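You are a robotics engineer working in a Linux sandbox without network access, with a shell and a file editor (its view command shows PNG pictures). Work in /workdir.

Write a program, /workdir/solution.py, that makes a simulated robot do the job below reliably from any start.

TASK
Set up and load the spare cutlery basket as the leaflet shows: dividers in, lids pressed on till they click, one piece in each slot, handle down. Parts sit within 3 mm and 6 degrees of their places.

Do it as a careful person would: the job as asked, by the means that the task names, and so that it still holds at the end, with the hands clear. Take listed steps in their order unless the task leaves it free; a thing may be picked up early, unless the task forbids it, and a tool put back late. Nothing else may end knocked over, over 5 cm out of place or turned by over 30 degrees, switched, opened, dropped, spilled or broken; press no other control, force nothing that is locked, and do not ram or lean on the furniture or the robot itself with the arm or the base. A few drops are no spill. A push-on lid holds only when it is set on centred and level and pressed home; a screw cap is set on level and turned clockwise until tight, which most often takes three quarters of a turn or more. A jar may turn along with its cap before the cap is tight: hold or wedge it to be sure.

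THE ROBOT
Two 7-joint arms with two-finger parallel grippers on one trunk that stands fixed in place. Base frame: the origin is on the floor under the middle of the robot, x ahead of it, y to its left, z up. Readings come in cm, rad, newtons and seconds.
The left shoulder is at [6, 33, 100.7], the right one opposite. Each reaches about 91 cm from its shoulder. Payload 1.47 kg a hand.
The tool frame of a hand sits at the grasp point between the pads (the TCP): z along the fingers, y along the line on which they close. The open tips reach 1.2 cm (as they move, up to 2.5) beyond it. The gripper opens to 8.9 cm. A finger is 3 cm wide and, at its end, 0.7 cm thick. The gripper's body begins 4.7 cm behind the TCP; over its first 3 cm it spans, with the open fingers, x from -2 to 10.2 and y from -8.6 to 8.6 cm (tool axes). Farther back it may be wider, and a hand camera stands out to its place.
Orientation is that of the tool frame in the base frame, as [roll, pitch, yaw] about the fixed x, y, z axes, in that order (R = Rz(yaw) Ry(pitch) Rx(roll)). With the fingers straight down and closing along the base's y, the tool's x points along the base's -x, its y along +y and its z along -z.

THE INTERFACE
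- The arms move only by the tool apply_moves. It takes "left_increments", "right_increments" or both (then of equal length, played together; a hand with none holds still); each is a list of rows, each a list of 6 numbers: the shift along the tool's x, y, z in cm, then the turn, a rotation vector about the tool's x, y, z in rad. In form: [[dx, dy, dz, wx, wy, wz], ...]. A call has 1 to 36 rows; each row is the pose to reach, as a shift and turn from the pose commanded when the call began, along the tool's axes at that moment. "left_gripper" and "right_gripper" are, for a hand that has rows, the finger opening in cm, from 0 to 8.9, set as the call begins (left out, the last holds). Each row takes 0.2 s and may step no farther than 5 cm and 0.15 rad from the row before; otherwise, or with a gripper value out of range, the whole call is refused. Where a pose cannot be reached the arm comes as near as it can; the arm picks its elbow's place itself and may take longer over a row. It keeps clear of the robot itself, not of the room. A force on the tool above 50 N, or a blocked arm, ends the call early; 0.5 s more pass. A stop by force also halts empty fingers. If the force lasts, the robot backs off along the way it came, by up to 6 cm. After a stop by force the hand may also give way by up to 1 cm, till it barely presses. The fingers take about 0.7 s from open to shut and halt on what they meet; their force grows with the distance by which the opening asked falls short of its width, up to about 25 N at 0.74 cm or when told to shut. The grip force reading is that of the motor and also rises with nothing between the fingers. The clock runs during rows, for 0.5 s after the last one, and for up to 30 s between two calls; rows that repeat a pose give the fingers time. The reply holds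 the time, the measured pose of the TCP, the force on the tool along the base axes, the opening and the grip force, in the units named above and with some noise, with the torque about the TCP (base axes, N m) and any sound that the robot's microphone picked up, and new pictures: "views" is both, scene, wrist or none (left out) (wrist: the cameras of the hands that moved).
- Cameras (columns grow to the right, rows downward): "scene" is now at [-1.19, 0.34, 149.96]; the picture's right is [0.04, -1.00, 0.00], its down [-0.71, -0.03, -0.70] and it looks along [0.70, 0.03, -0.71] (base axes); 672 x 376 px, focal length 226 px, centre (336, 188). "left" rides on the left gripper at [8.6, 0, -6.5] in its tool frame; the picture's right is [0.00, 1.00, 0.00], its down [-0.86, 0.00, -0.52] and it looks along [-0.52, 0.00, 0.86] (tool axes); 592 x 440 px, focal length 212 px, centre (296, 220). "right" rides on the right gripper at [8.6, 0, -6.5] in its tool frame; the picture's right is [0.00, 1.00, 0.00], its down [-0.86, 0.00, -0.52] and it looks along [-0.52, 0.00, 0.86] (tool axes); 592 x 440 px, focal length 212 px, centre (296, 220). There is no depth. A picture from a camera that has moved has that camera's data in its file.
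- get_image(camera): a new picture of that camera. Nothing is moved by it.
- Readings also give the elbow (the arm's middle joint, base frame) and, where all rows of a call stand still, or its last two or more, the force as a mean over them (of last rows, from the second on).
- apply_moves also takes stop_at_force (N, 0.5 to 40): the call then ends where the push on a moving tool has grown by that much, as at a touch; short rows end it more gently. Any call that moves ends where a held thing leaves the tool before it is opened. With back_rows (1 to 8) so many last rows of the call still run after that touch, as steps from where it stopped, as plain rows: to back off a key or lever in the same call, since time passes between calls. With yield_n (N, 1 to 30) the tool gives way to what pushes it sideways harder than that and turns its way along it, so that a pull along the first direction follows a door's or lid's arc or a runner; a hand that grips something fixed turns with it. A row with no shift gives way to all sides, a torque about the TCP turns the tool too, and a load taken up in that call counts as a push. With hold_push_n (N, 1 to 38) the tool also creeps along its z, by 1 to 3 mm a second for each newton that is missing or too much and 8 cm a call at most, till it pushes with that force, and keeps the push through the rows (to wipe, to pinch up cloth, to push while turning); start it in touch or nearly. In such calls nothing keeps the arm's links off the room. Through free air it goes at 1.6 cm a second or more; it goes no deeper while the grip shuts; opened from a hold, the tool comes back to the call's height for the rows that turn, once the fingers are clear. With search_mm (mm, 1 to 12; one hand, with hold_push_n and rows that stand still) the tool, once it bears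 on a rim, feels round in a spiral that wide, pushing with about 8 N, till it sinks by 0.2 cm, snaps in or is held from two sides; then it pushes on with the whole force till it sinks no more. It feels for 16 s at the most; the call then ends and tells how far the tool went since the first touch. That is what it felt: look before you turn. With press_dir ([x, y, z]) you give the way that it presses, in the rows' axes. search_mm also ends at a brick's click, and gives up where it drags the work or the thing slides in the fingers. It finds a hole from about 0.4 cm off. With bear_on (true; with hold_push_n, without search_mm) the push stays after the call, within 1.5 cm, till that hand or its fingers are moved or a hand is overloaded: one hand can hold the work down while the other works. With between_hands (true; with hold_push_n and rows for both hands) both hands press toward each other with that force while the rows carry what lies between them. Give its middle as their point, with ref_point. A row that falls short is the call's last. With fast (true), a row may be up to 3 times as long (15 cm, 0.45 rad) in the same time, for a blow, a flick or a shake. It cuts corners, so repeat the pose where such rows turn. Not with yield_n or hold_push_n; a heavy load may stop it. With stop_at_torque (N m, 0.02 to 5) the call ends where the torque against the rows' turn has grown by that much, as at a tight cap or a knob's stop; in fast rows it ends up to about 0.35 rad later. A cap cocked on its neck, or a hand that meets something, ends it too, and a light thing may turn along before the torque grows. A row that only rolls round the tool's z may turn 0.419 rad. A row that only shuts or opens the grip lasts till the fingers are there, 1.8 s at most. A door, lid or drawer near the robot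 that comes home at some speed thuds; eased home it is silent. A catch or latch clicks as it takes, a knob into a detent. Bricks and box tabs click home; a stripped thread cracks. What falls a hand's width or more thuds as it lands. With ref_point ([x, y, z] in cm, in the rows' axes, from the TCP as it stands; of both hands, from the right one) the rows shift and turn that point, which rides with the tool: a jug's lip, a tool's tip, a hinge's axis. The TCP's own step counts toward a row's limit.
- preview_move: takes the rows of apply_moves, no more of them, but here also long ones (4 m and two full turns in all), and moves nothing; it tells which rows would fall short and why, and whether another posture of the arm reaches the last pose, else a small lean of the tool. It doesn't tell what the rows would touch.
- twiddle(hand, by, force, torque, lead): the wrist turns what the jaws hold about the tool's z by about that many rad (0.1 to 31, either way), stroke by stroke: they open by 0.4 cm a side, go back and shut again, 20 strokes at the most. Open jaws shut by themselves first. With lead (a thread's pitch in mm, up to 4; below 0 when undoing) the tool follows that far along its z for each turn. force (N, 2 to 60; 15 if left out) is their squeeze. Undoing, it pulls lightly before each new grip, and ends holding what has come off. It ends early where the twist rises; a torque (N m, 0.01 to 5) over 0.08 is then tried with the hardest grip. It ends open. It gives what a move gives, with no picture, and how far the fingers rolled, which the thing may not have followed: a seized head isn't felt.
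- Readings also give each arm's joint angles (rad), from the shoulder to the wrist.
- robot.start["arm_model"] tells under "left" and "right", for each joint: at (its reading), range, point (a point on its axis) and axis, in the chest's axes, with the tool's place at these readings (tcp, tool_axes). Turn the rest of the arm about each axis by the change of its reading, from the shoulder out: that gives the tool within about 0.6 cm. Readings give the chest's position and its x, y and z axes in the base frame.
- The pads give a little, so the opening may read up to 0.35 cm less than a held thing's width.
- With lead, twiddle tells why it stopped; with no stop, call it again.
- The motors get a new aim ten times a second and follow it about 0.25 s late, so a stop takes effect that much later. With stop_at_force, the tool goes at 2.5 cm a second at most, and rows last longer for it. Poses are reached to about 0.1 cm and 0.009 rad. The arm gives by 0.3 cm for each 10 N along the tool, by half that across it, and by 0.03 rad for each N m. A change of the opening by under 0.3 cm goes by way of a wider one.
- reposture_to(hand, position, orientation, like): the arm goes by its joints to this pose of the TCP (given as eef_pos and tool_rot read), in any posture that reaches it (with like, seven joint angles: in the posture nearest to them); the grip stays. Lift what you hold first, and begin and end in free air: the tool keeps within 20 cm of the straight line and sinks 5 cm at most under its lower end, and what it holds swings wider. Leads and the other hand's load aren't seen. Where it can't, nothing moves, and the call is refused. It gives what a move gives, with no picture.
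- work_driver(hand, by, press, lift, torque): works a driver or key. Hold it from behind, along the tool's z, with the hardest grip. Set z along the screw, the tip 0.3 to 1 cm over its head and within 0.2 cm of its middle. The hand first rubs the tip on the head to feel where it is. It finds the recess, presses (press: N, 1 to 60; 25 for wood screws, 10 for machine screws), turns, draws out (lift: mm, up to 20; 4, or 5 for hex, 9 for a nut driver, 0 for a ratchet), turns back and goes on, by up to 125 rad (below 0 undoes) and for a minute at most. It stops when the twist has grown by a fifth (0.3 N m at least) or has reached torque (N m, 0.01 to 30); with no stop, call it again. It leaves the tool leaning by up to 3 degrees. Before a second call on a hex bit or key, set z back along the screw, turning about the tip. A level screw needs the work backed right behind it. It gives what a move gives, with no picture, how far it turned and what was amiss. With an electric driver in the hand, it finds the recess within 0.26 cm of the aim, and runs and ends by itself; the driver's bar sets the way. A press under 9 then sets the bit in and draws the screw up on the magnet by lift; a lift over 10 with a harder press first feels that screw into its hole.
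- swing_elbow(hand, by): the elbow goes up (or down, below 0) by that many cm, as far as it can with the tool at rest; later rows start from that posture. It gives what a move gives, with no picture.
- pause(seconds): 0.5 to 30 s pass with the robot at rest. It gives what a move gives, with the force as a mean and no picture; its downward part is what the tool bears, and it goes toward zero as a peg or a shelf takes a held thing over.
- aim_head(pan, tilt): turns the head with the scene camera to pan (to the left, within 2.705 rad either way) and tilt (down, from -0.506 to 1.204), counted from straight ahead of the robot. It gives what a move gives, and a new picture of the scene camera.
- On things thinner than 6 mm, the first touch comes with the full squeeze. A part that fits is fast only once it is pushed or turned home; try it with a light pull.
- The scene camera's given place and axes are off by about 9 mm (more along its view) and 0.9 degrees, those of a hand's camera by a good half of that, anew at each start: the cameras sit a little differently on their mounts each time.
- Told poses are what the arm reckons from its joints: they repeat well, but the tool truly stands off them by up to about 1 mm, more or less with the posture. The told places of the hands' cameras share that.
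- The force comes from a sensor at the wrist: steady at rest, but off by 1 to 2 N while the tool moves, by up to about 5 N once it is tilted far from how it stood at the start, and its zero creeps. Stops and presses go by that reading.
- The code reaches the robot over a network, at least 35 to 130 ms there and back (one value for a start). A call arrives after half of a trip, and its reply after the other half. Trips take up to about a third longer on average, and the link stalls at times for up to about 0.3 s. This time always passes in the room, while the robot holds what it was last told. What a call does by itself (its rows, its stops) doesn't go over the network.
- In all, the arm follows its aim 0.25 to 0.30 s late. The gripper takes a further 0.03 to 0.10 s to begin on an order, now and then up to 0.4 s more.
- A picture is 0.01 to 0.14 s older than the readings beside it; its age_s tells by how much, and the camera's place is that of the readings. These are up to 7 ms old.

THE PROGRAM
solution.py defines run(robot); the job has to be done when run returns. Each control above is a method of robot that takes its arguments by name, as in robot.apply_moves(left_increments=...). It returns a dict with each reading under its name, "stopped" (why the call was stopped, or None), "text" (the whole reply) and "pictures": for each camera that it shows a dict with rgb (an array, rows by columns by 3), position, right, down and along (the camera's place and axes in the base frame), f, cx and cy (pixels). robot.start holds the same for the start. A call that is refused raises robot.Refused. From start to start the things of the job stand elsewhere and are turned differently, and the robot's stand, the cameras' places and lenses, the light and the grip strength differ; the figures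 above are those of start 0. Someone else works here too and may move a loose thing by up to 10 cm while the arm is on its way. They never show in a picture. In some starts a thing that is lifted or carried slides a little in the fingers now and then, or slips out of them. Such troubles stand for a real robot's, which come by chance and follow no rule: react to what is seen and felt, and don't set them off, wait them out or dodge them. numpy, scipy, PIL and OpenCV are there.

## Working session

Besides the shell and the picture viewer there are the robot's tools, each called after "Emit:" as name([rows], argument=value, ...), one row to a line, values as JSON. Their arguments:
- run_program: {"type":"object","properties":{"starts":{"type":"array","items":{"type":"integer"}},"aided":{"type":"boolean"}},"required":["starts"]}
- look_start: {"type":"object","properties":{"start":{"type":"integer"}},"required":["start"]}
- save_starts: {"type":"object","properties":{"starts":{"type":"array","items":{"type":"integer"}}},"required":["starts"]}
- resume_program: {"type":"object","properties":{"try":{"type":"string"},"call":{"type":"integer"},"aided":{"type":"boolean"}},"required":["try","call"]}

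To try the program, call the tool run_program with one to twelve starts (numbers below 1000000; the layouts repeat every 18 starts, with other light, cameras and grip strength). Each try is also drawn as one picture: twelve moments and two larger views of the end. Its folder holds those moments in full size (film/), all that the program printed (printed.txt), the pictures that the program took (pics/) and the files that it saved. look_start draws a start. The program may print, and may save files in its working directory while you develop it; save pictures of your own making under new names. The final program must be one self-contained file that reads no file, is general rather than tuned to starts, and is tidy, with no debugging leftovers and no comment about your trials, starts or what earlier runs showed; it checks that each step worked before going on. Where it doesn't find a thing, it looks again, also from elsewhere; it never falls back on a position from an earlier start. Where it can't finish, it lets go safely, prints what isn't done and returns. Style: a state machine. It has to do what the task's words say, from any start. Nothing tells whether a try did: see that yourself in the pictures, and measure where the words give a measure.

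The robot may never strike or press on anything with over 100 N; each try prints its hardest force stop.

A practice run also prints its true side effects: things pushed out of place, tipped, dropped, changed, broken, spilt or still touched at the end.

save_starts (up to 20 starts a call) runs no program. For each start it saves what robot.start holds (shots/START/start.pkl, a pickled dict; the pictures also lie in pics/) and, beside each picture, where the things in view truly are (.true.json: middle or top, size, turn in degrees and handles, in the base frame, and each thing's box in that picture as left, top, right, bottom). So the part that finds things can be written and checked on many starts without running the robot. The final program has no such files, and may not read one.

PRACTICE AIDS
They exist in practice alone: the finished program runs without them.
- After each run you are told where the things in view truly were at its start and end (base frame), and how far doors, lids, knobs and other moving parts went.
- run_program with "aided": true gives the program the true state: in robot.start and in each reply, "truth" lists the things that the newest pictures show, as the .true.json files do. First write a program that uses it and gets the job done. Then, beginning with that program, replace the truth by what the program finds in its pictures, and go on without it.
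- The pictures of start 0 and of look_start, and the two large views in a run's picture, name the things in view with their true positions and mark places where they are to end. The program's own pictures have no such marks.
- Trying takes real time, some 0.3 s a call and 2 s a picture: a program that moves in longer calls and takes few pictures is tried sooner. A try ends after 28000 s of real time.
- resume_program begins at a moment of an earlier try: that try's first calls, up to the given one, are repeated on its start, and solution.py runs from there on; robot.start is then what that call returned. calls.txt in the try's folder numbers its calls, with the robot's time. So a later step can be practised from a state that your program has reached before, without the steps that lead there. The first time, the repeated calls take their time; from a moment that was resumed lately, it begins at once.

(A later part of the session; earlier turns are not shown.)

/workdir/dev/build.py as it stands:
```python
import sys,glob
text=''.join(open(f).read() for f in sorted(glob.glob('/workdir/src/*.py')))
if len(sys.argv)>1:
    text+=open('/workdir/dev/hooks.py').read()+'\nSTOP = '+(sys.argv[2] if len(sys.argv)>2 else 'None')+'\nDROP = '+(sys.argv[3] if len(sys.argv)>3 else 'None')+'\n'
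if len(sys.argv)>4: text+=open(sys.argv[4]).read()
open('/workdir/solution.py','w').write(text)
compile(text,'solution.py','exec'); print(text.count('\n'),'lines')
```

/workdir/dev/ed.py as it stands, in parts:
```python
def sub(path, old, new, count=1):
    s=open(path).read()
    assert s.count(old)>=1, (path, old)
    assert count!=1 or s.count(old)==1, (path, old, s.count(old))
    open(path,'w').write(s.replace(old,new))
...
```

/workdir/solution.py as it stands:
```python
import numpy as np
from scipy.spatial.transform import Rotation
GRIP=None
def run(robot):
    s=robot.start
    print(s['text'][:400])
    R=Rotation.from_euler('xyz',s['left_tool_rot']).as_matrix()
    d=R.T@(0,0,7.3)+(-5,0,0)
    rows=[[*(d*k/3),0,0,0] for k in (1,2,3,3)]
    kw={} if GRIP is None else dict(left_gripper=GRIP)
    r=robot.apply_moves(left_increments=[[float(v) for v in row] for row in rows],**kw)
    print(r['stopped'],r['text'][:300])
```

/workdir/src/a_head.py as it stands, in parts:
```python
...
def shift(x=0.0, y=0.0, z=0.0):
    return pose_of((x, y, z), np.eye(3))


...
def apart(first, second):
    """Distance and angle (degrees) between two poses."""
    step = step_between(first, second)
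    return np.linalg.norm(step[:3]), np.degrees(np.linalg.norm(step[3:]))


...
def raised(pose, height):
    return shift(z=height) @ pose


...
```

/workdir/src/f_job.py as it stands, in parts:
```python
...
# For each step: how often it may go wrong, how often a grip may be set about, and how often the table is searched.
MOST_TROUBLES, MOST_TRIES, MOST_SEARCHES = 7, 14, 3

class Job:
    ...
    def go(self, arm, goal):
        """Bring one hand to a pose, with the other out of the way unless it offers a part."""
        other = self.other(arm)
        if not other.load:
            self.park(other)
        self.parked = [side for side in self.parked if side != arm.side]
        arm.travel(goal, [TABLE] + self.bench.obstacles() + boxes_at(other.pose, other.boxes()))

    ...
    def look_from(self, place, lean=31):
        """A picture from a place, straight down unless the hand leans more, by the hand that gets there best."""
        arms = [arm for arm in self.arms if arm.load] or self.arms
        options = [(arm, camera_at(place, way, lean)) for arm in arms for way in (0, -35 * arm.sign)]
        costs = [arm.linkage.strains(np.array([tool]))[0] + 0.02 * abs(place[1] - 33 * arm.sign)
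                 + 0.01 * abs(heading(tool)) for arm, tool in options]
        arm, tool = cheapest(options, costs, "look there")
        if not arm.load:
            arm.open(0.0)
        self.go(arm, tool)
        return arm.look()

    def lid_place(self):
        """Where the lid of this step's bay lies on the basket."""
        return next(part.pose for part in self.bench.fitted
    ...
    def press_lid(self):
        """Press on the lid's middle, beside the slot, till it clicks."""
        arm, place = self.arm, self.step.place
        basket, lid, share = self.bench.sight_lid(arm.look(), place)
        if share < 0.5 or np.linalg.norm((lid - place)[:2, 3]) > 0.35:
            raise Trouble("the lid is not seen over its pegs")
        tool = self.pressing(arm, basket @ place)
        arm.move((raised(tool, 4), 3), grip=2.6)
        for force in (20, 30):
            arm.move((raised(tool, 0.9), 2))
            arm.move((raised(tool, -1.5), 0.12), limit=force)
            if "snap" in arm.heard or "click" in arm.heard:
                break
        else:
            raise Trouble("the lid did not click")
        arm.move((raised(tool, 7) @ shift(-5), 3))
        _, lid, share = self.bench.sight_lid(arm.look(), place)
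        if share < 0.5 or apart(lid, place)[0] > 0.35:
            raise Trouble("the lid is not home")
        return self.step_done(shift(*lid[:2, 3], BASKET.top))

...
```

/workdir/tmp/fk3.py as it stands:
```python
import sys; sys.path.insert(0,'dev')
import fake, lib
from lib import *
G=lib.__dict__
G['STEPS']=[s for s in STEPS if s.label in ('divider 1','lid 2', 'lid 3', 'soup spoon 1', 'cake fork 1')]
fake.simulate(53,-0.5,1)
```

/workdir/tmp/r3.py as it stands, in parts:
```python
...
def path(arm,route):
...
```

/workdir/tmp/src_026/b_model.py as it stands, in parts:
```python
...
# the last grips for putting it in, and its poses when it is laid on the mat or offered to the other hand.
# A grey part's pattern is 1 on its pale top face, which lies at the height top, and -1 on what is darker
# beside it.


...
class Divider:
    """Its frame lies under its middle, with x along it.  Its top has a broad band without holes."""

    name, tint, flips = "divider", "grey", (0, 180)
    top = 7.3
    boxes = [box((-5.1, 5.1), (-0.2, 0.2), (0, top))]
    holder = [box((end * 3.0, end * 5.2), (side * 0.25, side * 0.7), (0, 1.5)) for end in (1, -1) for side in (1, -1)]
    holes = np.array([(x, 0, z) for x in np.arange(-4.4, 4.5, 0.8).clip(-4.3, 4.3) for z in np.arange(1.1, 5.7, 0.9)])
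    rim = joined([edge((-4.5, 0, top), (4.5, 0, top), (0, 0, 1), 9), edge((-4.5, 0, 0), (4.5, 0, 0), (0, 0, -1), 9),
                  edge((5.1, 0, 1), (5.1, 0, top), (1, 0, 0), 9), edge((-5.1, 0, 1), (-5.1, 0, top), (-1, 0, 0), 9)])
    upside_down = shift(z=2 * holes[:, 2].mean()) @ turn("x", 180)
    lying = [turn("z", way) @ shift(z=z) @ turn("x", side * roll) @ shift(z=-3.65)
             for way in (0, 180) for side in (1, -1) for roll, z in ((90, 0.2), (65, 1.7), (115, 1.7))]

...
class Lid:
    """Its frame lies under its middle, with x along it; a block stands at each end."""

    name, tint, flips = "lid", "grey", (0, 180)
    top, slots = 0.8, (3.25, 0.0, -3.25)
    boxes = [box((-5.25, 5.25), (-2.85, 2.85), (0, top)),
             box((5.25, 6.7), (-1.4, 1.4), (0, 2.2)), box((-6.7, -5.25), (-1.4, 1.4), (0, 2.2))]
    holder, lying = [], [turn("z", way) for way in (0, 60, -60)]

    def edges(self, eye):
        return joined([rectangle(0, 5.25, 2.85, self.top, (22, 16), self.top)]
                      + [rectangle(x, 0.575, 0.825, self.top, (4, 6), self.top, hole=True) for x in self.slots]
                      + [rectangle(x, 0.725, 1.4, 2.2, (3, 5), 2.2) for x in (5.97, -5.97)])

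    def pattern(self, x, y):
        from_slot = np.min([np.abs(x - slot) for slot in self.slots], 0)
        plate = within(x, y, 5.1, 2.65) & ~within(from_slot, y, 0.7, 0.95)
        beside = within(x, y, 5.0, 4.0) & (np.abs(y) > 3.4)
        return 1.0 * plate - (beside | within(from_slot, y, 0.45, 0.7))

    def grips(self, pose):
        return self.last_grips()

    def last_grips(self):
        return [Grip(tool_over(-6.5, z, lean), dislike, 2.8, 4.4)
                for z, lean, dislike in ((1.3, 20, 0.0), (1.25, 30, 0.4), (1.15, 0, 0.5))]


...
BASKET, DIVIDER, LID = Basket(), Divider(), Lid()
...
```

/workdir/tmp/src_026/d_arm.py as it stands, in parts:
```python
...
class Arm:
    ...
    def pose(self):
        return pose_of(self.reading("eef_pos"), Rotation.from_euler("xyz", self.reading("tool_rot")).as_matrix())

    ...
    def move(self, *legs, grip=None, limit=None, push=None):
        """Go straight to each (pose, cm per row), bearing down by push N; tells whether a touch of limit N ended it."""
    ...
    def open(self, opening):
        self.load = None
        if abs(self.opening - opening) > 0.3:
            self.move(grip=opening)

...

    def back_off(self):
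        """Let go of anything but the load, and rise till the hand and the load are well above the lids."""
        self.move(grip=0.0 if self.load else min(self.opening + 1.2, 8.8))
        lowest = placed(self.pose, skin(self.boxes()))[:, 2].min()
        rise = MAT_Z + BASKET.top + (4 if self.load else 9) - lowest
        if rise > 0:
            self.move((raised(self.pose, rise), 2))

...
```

```bash
cd /workdir && export OMP_NUM_THREADS=1 && cat dev/ed.py && cat > tmp/e40.py <<'E'
import sys; sys.path.insert(0,'dev')
from ed import *
sub(B,'''# A grey part's pattern is 1 on its pale top face, which lies at the height top, and -1 on what is darker
# beside it.
''','''# A grey part's pattern is 1 on its pale top face, which lies at the height top, and -1 on what is darker
# beside it.  To press on that face the fingers stand press_opening apart.
''')
sub(B,'''    top = 7.3
''','''    top, press_opening = 7.3, 0.0
''')
sub(B,'''    top, slots = 0.8, (3.25, 0.0, -3.25)
''','''    top, press_opening, slots = 0.8, 2.6, (3.25, 0.0, -3.25)
''')
sub(D,'''    def back_off(self):
''','''    def lift_off(self, tool):
        """Leave a part that was pressed at this pose, opening a little, to where the camera sees all of it."""
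        self.move((raised(tool, 7) @ shift(-5), 3), grip=self.opening + 0.8)

    def back_off(self):
''')
sub(F,'''        arm.open(0.0)
        self.go(arm, raised(tool, 8))
        arm.move((raised(tool, 1), 0.5), (raised(tool, -1), 0.2), limit=8)
        height = arm.pose[2, 3] - tool[2, 3]
        arm.move((raised(tool, max(height, 0) + 7) @ shift(-5), 3))
''','''        arm.open(kind.press_opening)
        self.go(arm, raised(tool, 8))
        arm.move((raised(tool, 1), 0.5), (raised(tool, -1), 0.2), limit=8)
        height = arm.pose[2, 3] - tool[2, 3]
        arm.lift_off(raised(tool, max(height, 0)))
''')
sub(F,'''(raised(tool, 4), 3), grip=2.6)''','''(raised(tool, 4), 3), grip=LID.press_opening)''')
sub(F,'''        arm.move((raised(tool, 7) @ shift(-5), 3))
        _, lid''','''        arm.lift_off(tool)
        _, lid''')
sub(F,'= 7, 14, 3','= 10, 18, 3')
E
python3 tmp/e40.py && diff -r tmp/src_026 src; cat dev/hooks.py
```

```text
def sub(path, old, new, count=1):
    s=open(path).read()
    assert s.count(old)>=1, (path, old)
    assert count!=1 or s.count(old)==1, (path, old, s.count(old))
    open(path,'w').write(s.replace(old,new))
def between(path, start, end, new):
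    s=open(path).read()
    i=s.index(start); j=s.index(end,i) if end else len(s)
    open(path,'w').write(s[:i]+new+s[j:])
A,B,C,D,E,F,H=['/workdir/'+x for x in ('src/a_head.py','src/b_model.py','src/c_vision.py','src/d_arm.py','src/e_bench.py','src/f_job.py','dev/hooks.py')]
diff -r tmp/src_026/b_model.py src/b_model.py
113c113
< # beside it.
---
> # beside it.  To press on that face the fingers stand press_opening apart.
146c146
<     top = 7.3
---
>     top, press_opening = 7.3, 0.0
200c200
<     top, slots = 0.8, (3.25, 0.0, -3.25)
---
>     top, press_opening, slots = 0.8, 2.6, (3.25, 0.0, -3.25)
diff -r tmp/src_026/d_arm.py src/d_arm.py
259a260,263
>     def lift_off(self, tool):
>         """Leave a part that was pressed at this pose, opening a little, to where the camera sees all of it."""
>         self.move((raised(tool, 7) @ shift(-5), 3), grip=self.opening + 0.8)
> 
diff -r tmp/src_026/f_job.py src/f_job.py
24c24
< MOST_TROUBLES, MOST_TRIES, MOST_SEARCHES = 7, 14, 3
---
> MOST_TROUBLES, MOST_TRIES, MOST_SEARCHES = 10, 18, 3
152c152
<         arm.open(0.0)
---
>         arm.open(kind.press_opening)
156c156
<         arm.move((raised(tool, max(height, 0) + 7) @ shift(-5), 3))
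---
>         arm.lift_off(raised(tool, max(height, 0)))
403c403
<         arm.move((raised(tool, 4), 3), grip=2.6)
---
>         arm.move((raised(tool, 4), 3), grip=LID.press_opening)
411c411
<         arm.move((raised(tool, 7) @ shift(-5), 3))
---
>         arm.lift_off(tool)


# ================================================================ development hooks
import copyreg, glob, pickle, time, traceback, os
_LOG = open('log.txt', 'w', buffering=1)
import builtins
def print(*a, **k):
    builtins.print(*a, file=_LOG, **k)
    if a and not str(a[0]).startswith((' ', '==', 'real')): builtins.print(DEV['calls'], DEV['state'], *[str(x)[:110] for x in a], **k)
np.set_printoptions(suppress=True, linewidth=220, precision=2)
DEV = dict(calls=0, state='', shots=0, truth=[], job=None)
_KINDS = {'basket': BASKET, 'divider': DIVIDER, 'lid': LID, **{p.name: p for p in PIECES}}
def _show(p): return np.round(np.r_[p[:3, 3], Rotation.from_matrix(p[:3, :3]).as_euler('xyz', degrees=True)], 2)
def _pack(o):
    if isinstance(o, (Basket, Divider, Lid, Piece)): return ('K', o.name)
    if isinstance(o, Part): return ('P', o.kind.name, o.pose)
    if isinstance(o, Step): return ('S', o.label)
    if isinstance(o, Box): return ('B', o.pose, o.half)
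    if isinstance(o, Arm): return ('A', o.side)
    if isinstance(o, Grip): return ('G', tuple(o))
    if isinstance(o, View): return ('V', None)
    if isinstance(o, Plan): return ('N', [_pack(x) for x in o])
    if isinstance(o, Trouble): return ('T', type(o).__name__, str(o))
    if isinstance(o, (list, tuple)): return ('L', [_pack(x) for x in o])
    return ('V', o)
def _unpack(o, job):
    t = o[0]
    if t == 'K': return _KINDS[o[1]]
    if t == 'P':
        for p in job.bench.loose:
            if p.kind.name == o[1] and np.array_equal(p.pose, o[2]): return p
        return Part(_KINDS[o[1]], o[2])
    if t == 'S': return next(s for s in STEPS if s.label == o[1])
    if t == 'G': return Grip(*o[1])
    if t == 'B': return Box(o[1], o[2])
    if t == 'A': return job.arms[o[1] == 'right']
    if t == 'N': return Plan(*[_unpack(x, job) for x in o[1]])
    if t == 'T': return globals()[o[1]](o[2])
    if t == 'L': return [_unpack(x, job) for x in o[1]]
    return o[1]
def _save(job, state):
    link = job.arms[0].link
    d = dict(state=state, calls=DEV['calls'], time=link.readings['time'], model=link.readings['arm_model'],
             pose=link.readings['left_eef_pos'], readings={k: v for k, v in link.readings.items() if k not in ('pictures', 'truth')},
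             job={k: _pack(v) for k, v in vars(job).items() if k not in ('arms', 'bench')},
             bench={k: _pack(v) for k, v in vars(job.bench).items()},
             arms=[{k: _pack(v) for k, v in vars(a).items() if k not in ('link', 'linkage')} for a in job.arms])
    pickle.dump(d, open(f"state_{DEV['calls']:04d}_{state}.pkl", 'wb'))
_call = Link.call
def _logged_call(self, control, **a):
    DEV['calls'] += 1
    r = _call(self, control, **a)
    if 'truth' in r and control == 'get_image': DEV['truth'] = r['truth']
    if control != 'get_image':
        h = a.get('hand') or ('left' if 'left_increments' in a else 'right')
        extra = [l for l in r['text'].split('\n') if not l.startswith(('left_', 'right_', 'chest', 'head', 'time', 'right joints', 'left joints', 'stops so far'))]
        print(f"  {DEV['calls']} t{r['time']:.0f}", h[0], control[:3], len(a.get(h + '_increments', [])) or '', r[h + '_eef_pos'], 'F', r[h + '_wrist_force'],
              'w', r[h + '_gripper_width'], 'q', np.round(r[h + '_joint angles'], 1).tolist(), *[e[:260] for e in extra])
    return r
Link.call = _logged_call
_look = Arm.look
def _logged_look(self):
    picture = self.link.call("get_image", camera=self.side)["pictures"][self.side]
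    job = DEV['job']
    name = f"v{DEV['calls']:04d}_{DEV['state']}_{self.side[0]}.pkl"
    other = job.other(self)
    pickle.dump(dict(picture={k: (np.asarray(v, np.uint8) if k == 'rgb' else v) for k, v in picture.items()}, tool=self.pose, opening=self.opening, correction=self.correction, truth=DEV['truth'],
                     basket=job.bench.basket, load=_pack(self.load), other=(other.pose, other.opening, _pack(other.load)), fitted=_pack(job.bench.fitted),
                     known=[tuple(b) for b in job.bench.obstacles()], home=job.bench.home, label=job.todo[0].label if job.todo else ''), open(name, 'wb'))
    print('  look', name)
    if DEV['state'] == 'search': DEV.setdefault('all', {}).update({str(t['centre']): t for t in DEV['truth']})
    if job.todo and DEV['state'] not in ('search', 'calibrate', 'find_basket'):
        kind = job.todo[0].kind.name
        for t in DEV['truth']:
            if kind in t['name'] and np.linalg.norm(np.array(t['centre'])[:2] - self.pose[:2, 3]) < (13 if DEV['state'] != 'survey' else 30):
                print('     T', t['name'], t['centre'], t['yaw'], t['tilt'], t['foot_top_z'])
        for arm in job.arms:
            if arm.load:
                k = arm.load.kind; mid = placed(arm.pose @ arm.load.pose, (k.length / 2, 0, 0) if k in PIECES else (0, 0, 3.65 if k is DIVIDER else 1.1))
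                near = [t for t in DEV['truth'] if k.name in t['name'] and np.linalg.norm(t['centre'] - mid) < 3]
                for t in near: print('     HELD', k.name, 'truth - model', np.array(t['centre']) - mid, 'truth', t['yaw'], t['tilt'], 'model', _show(arm.pose @ arm.load.pose)[3:])
    return View(picture, self.pose, self.opening, self.correction)
Arm.look = _logged_look
_refine = refine
def refine(views, pose, kind, spread, screens=(), reach=8.0, pivot=np.eye(4)):
    fit = _refine(views, pose, kind, spread, screens, reach, pivot)
    if DEV['state'] != 'search':
        d = step_between(pose @ pivot, fit.pose @ pivot)
        mid = placed(fit.pose, ((kind.length / 2 if kind in PIECES else 0), 0, 0))
        print('     fit', getattr(kind, 'name', type(kind).__name__), 'share %.2f' % fit.share, 'moved', d[:3], np.degrees(d[3:]), 'at', mid, _show(fit.pose)[3:])
    return fit
_match = match_piece
def match_piece(views, pose, piece, pivot, *a, **k):
    out = _match(views, pose, piece, pivot, *a, **k); d = step_between(pose @ pivot, out @ pivot)
    print('     match moved', d[:3], np.degrees(d[3:])); return out
_twist = twist_of
def twist_of(*a):
    t = _twist(*a); print('     twist %.1f' % t); return t
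_calibrate = calibrate
def calibrate(views, basket):
    c, fit = _calibrate(views, basket)
    print('     calibration', _show(c), 'basket', _show(fit.pose), 'share %.2f' % fit.share, len(views))
    return c, fit
_mesh = match_mesh
def match_mesh(views, pose, pivot, spread):
    fit = _mesh(views, pose, pivot, spread); d = step_between(pivot, fit.pose @ inverse(pose) @ pivot); mid = placed(fit.pose, (0, 0, 3.65))
    near = [t for t in DEV['truth'] if 'divider' in t['name'] and np.linalg.norm(t['centre'] - mid) < 3]
    print('     mesh share %.2f' % fit.share, 'moved', d[:3], np.degrees(d[3:]), 'mid', mid, _show(fit.pose)[3:], *[('truth - fit', t['centre'] - mid, t['tilt']) for t in near]); return fit
_back = shows_back
def shows_back(*a):
    r = _back(*a); print('     shows back', r); return r
_drag = plan_drag
def plan_drag(*a):
    r = _drag(*a); print('     drag', r[0].side, _show(r[1]), r[2][:3, 3]); return r
_spots = stray_spots
def stray_spots(*a):
    s = _spots(*a); print('     spots', *s); return s
def _drop(job, name, out):
    """A made-up slip, to practise the recovery."""
    rng = np.random.default_rng(DEV['seed']); label, where = DROP(rng)
    arm = job.arm
    if DEV.get('dropped') or job.step.label != label or name != where or not arm.load: return
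    DEV['dropped'] = True
    mode = rng.random()
    if mode < 0.45: off = (rng.uniform(-1, 1), rng.choice((-1, 1)) * rng.uniform(0.5, 1.5), rng.uniform(-2, 1)); rot = (rng.uniform(-4, 4), 0, rng.uniform(-3, 3))
    else: off = (rng.uniform(-2, 5), rng.uniform(-9, 9), rng.uniform(3, 7)); rot = (rng.uniform(-15, 15), rng.uniform(-10, 10), rng.uniform(-30, 30))
    p = arm.pose; goal = pose_of(p[:3, 3] + off, Rotation.from_euler('xyz', rot, degrees=True).as_matrix() @ p[:3, :3])
    print('     DROP', np.array(off), np.array(rot))
    if off[2] > 2: arm.move((raised(p, off[2]), 3))
    arm.move((goal, 3)); arm.open(arm.opening + 2.5)
    raise Trouble('made-up slip')
def _wrap(name):
    method = getattr(Job, name)
    def wrapped(self):
        DEV['state'] = name; _save(self, name)
        print(f"== {name} {self.todo[0].label if self.todo else ''} (call {DEV['calls']}, cpu {time.process_time():.0f}, real {time.time() - DEV['t0']:.0f})")
        if STOP and STOP(self, name): return State.DONE
        try: out = method(self)
        except Trouble: raise
        except Exception: builtins.print(traceback.format_exc()[-500:]); raise
        if name in ('search', 'survey'):
            for t in DEV.get('all', {}).values():
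                if name == 'search' and self.troubles and self.step.kind.name in t['name']: print('     TT', t['name'], t['centre'], t['yaw'], t['tilt'], t['foot_top_z'])
            DEV['all'] = {}
            for p in self.bench.loose:
                if name == 'search' or p.kind is self.step.kind: print('     loose', p.kind.name, _show(p.pose), middle_of(p))
        if DROP and name in ('pick', 'hand_over'): _drop(self, name, out)
        if name == 'choose' and out is State.PICK:
            print('     plan', self.plan.arm.side, _show(self.plan.part.pose), 'cost %.2f' % self.plan.cost, self.plan[3:6])
        return out
    setattr(Job, name, wrapped)
for _s in State:
    if _s is not State.DONE: _wrap(_s.name.lower())
def run(robot):
    DEV['t0'] = time.time(); DEV['seed'] = int(np.asarray(robot.start['pictures']['scene']['rgb'], np.int64).sum()) if 'arm_model' in robot.start else 0
    state = State.FIND_BASKET
    if 'arm_model' not in robot.start:
        for f in sorted(glob.glob('/workdir/runs/*/state_*.pkl'), reverse=True):
            d = pickle.load(open(f, 'rb'))
            if abs(d['time'] - robot.start['time']) < 0.25 and np.allclose(d['pose'], robot.start['left_eef_pos'], atol=0.06) and d['state'] != 'recover': break
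        else: raise SystemExit('no state')
        print('resuming', f)
        robot.start['arm_model'] = d['model']; DEV['calls'] = d['calls']
        job = Job(robot)
        for k, v in d['bench'].items(): setattr(job.bench, k, _unpack(v, job))
        for k, v in d['job'].items(): setattr(job, k, _unpack(v, job))
        for a, s in zip(job.arms, d['arms']):
            for k, v in s.items(): setattr(a, k, _unpack(v, job))
        state = State[d['state'].upper()]; DEV['dropped'] = True
        for a in job.arms: a.linkage.wall_y = placed(job.bench.home, WALL.pose[:3, 3] + WALL.half)[1]
    else:
        job = Job(robot)
    DEV['job'] = job
    job.run(state)
    print('real', time.time() - DEV['t0'], 'cpu', time.process_time())
```

```bash
cd /workdir && export OMP_NUM_THREADS=1 && python3 dev/build.py dev None None && REAL=1 python3 tmp/fk3.py 2>&1 | tail -2 && rm -rf tmp/src_031 && cp -r src tmp/src_031
```

```text
2306 lines
The basket is set up and loaded.
(53, -0.5, 1) t 407 calls 169 cpu 41 worst 0.3 l0(3.0) l0(3.1) r0(3.1) l5(5.9) l0(0.4) r0(3.7)
```

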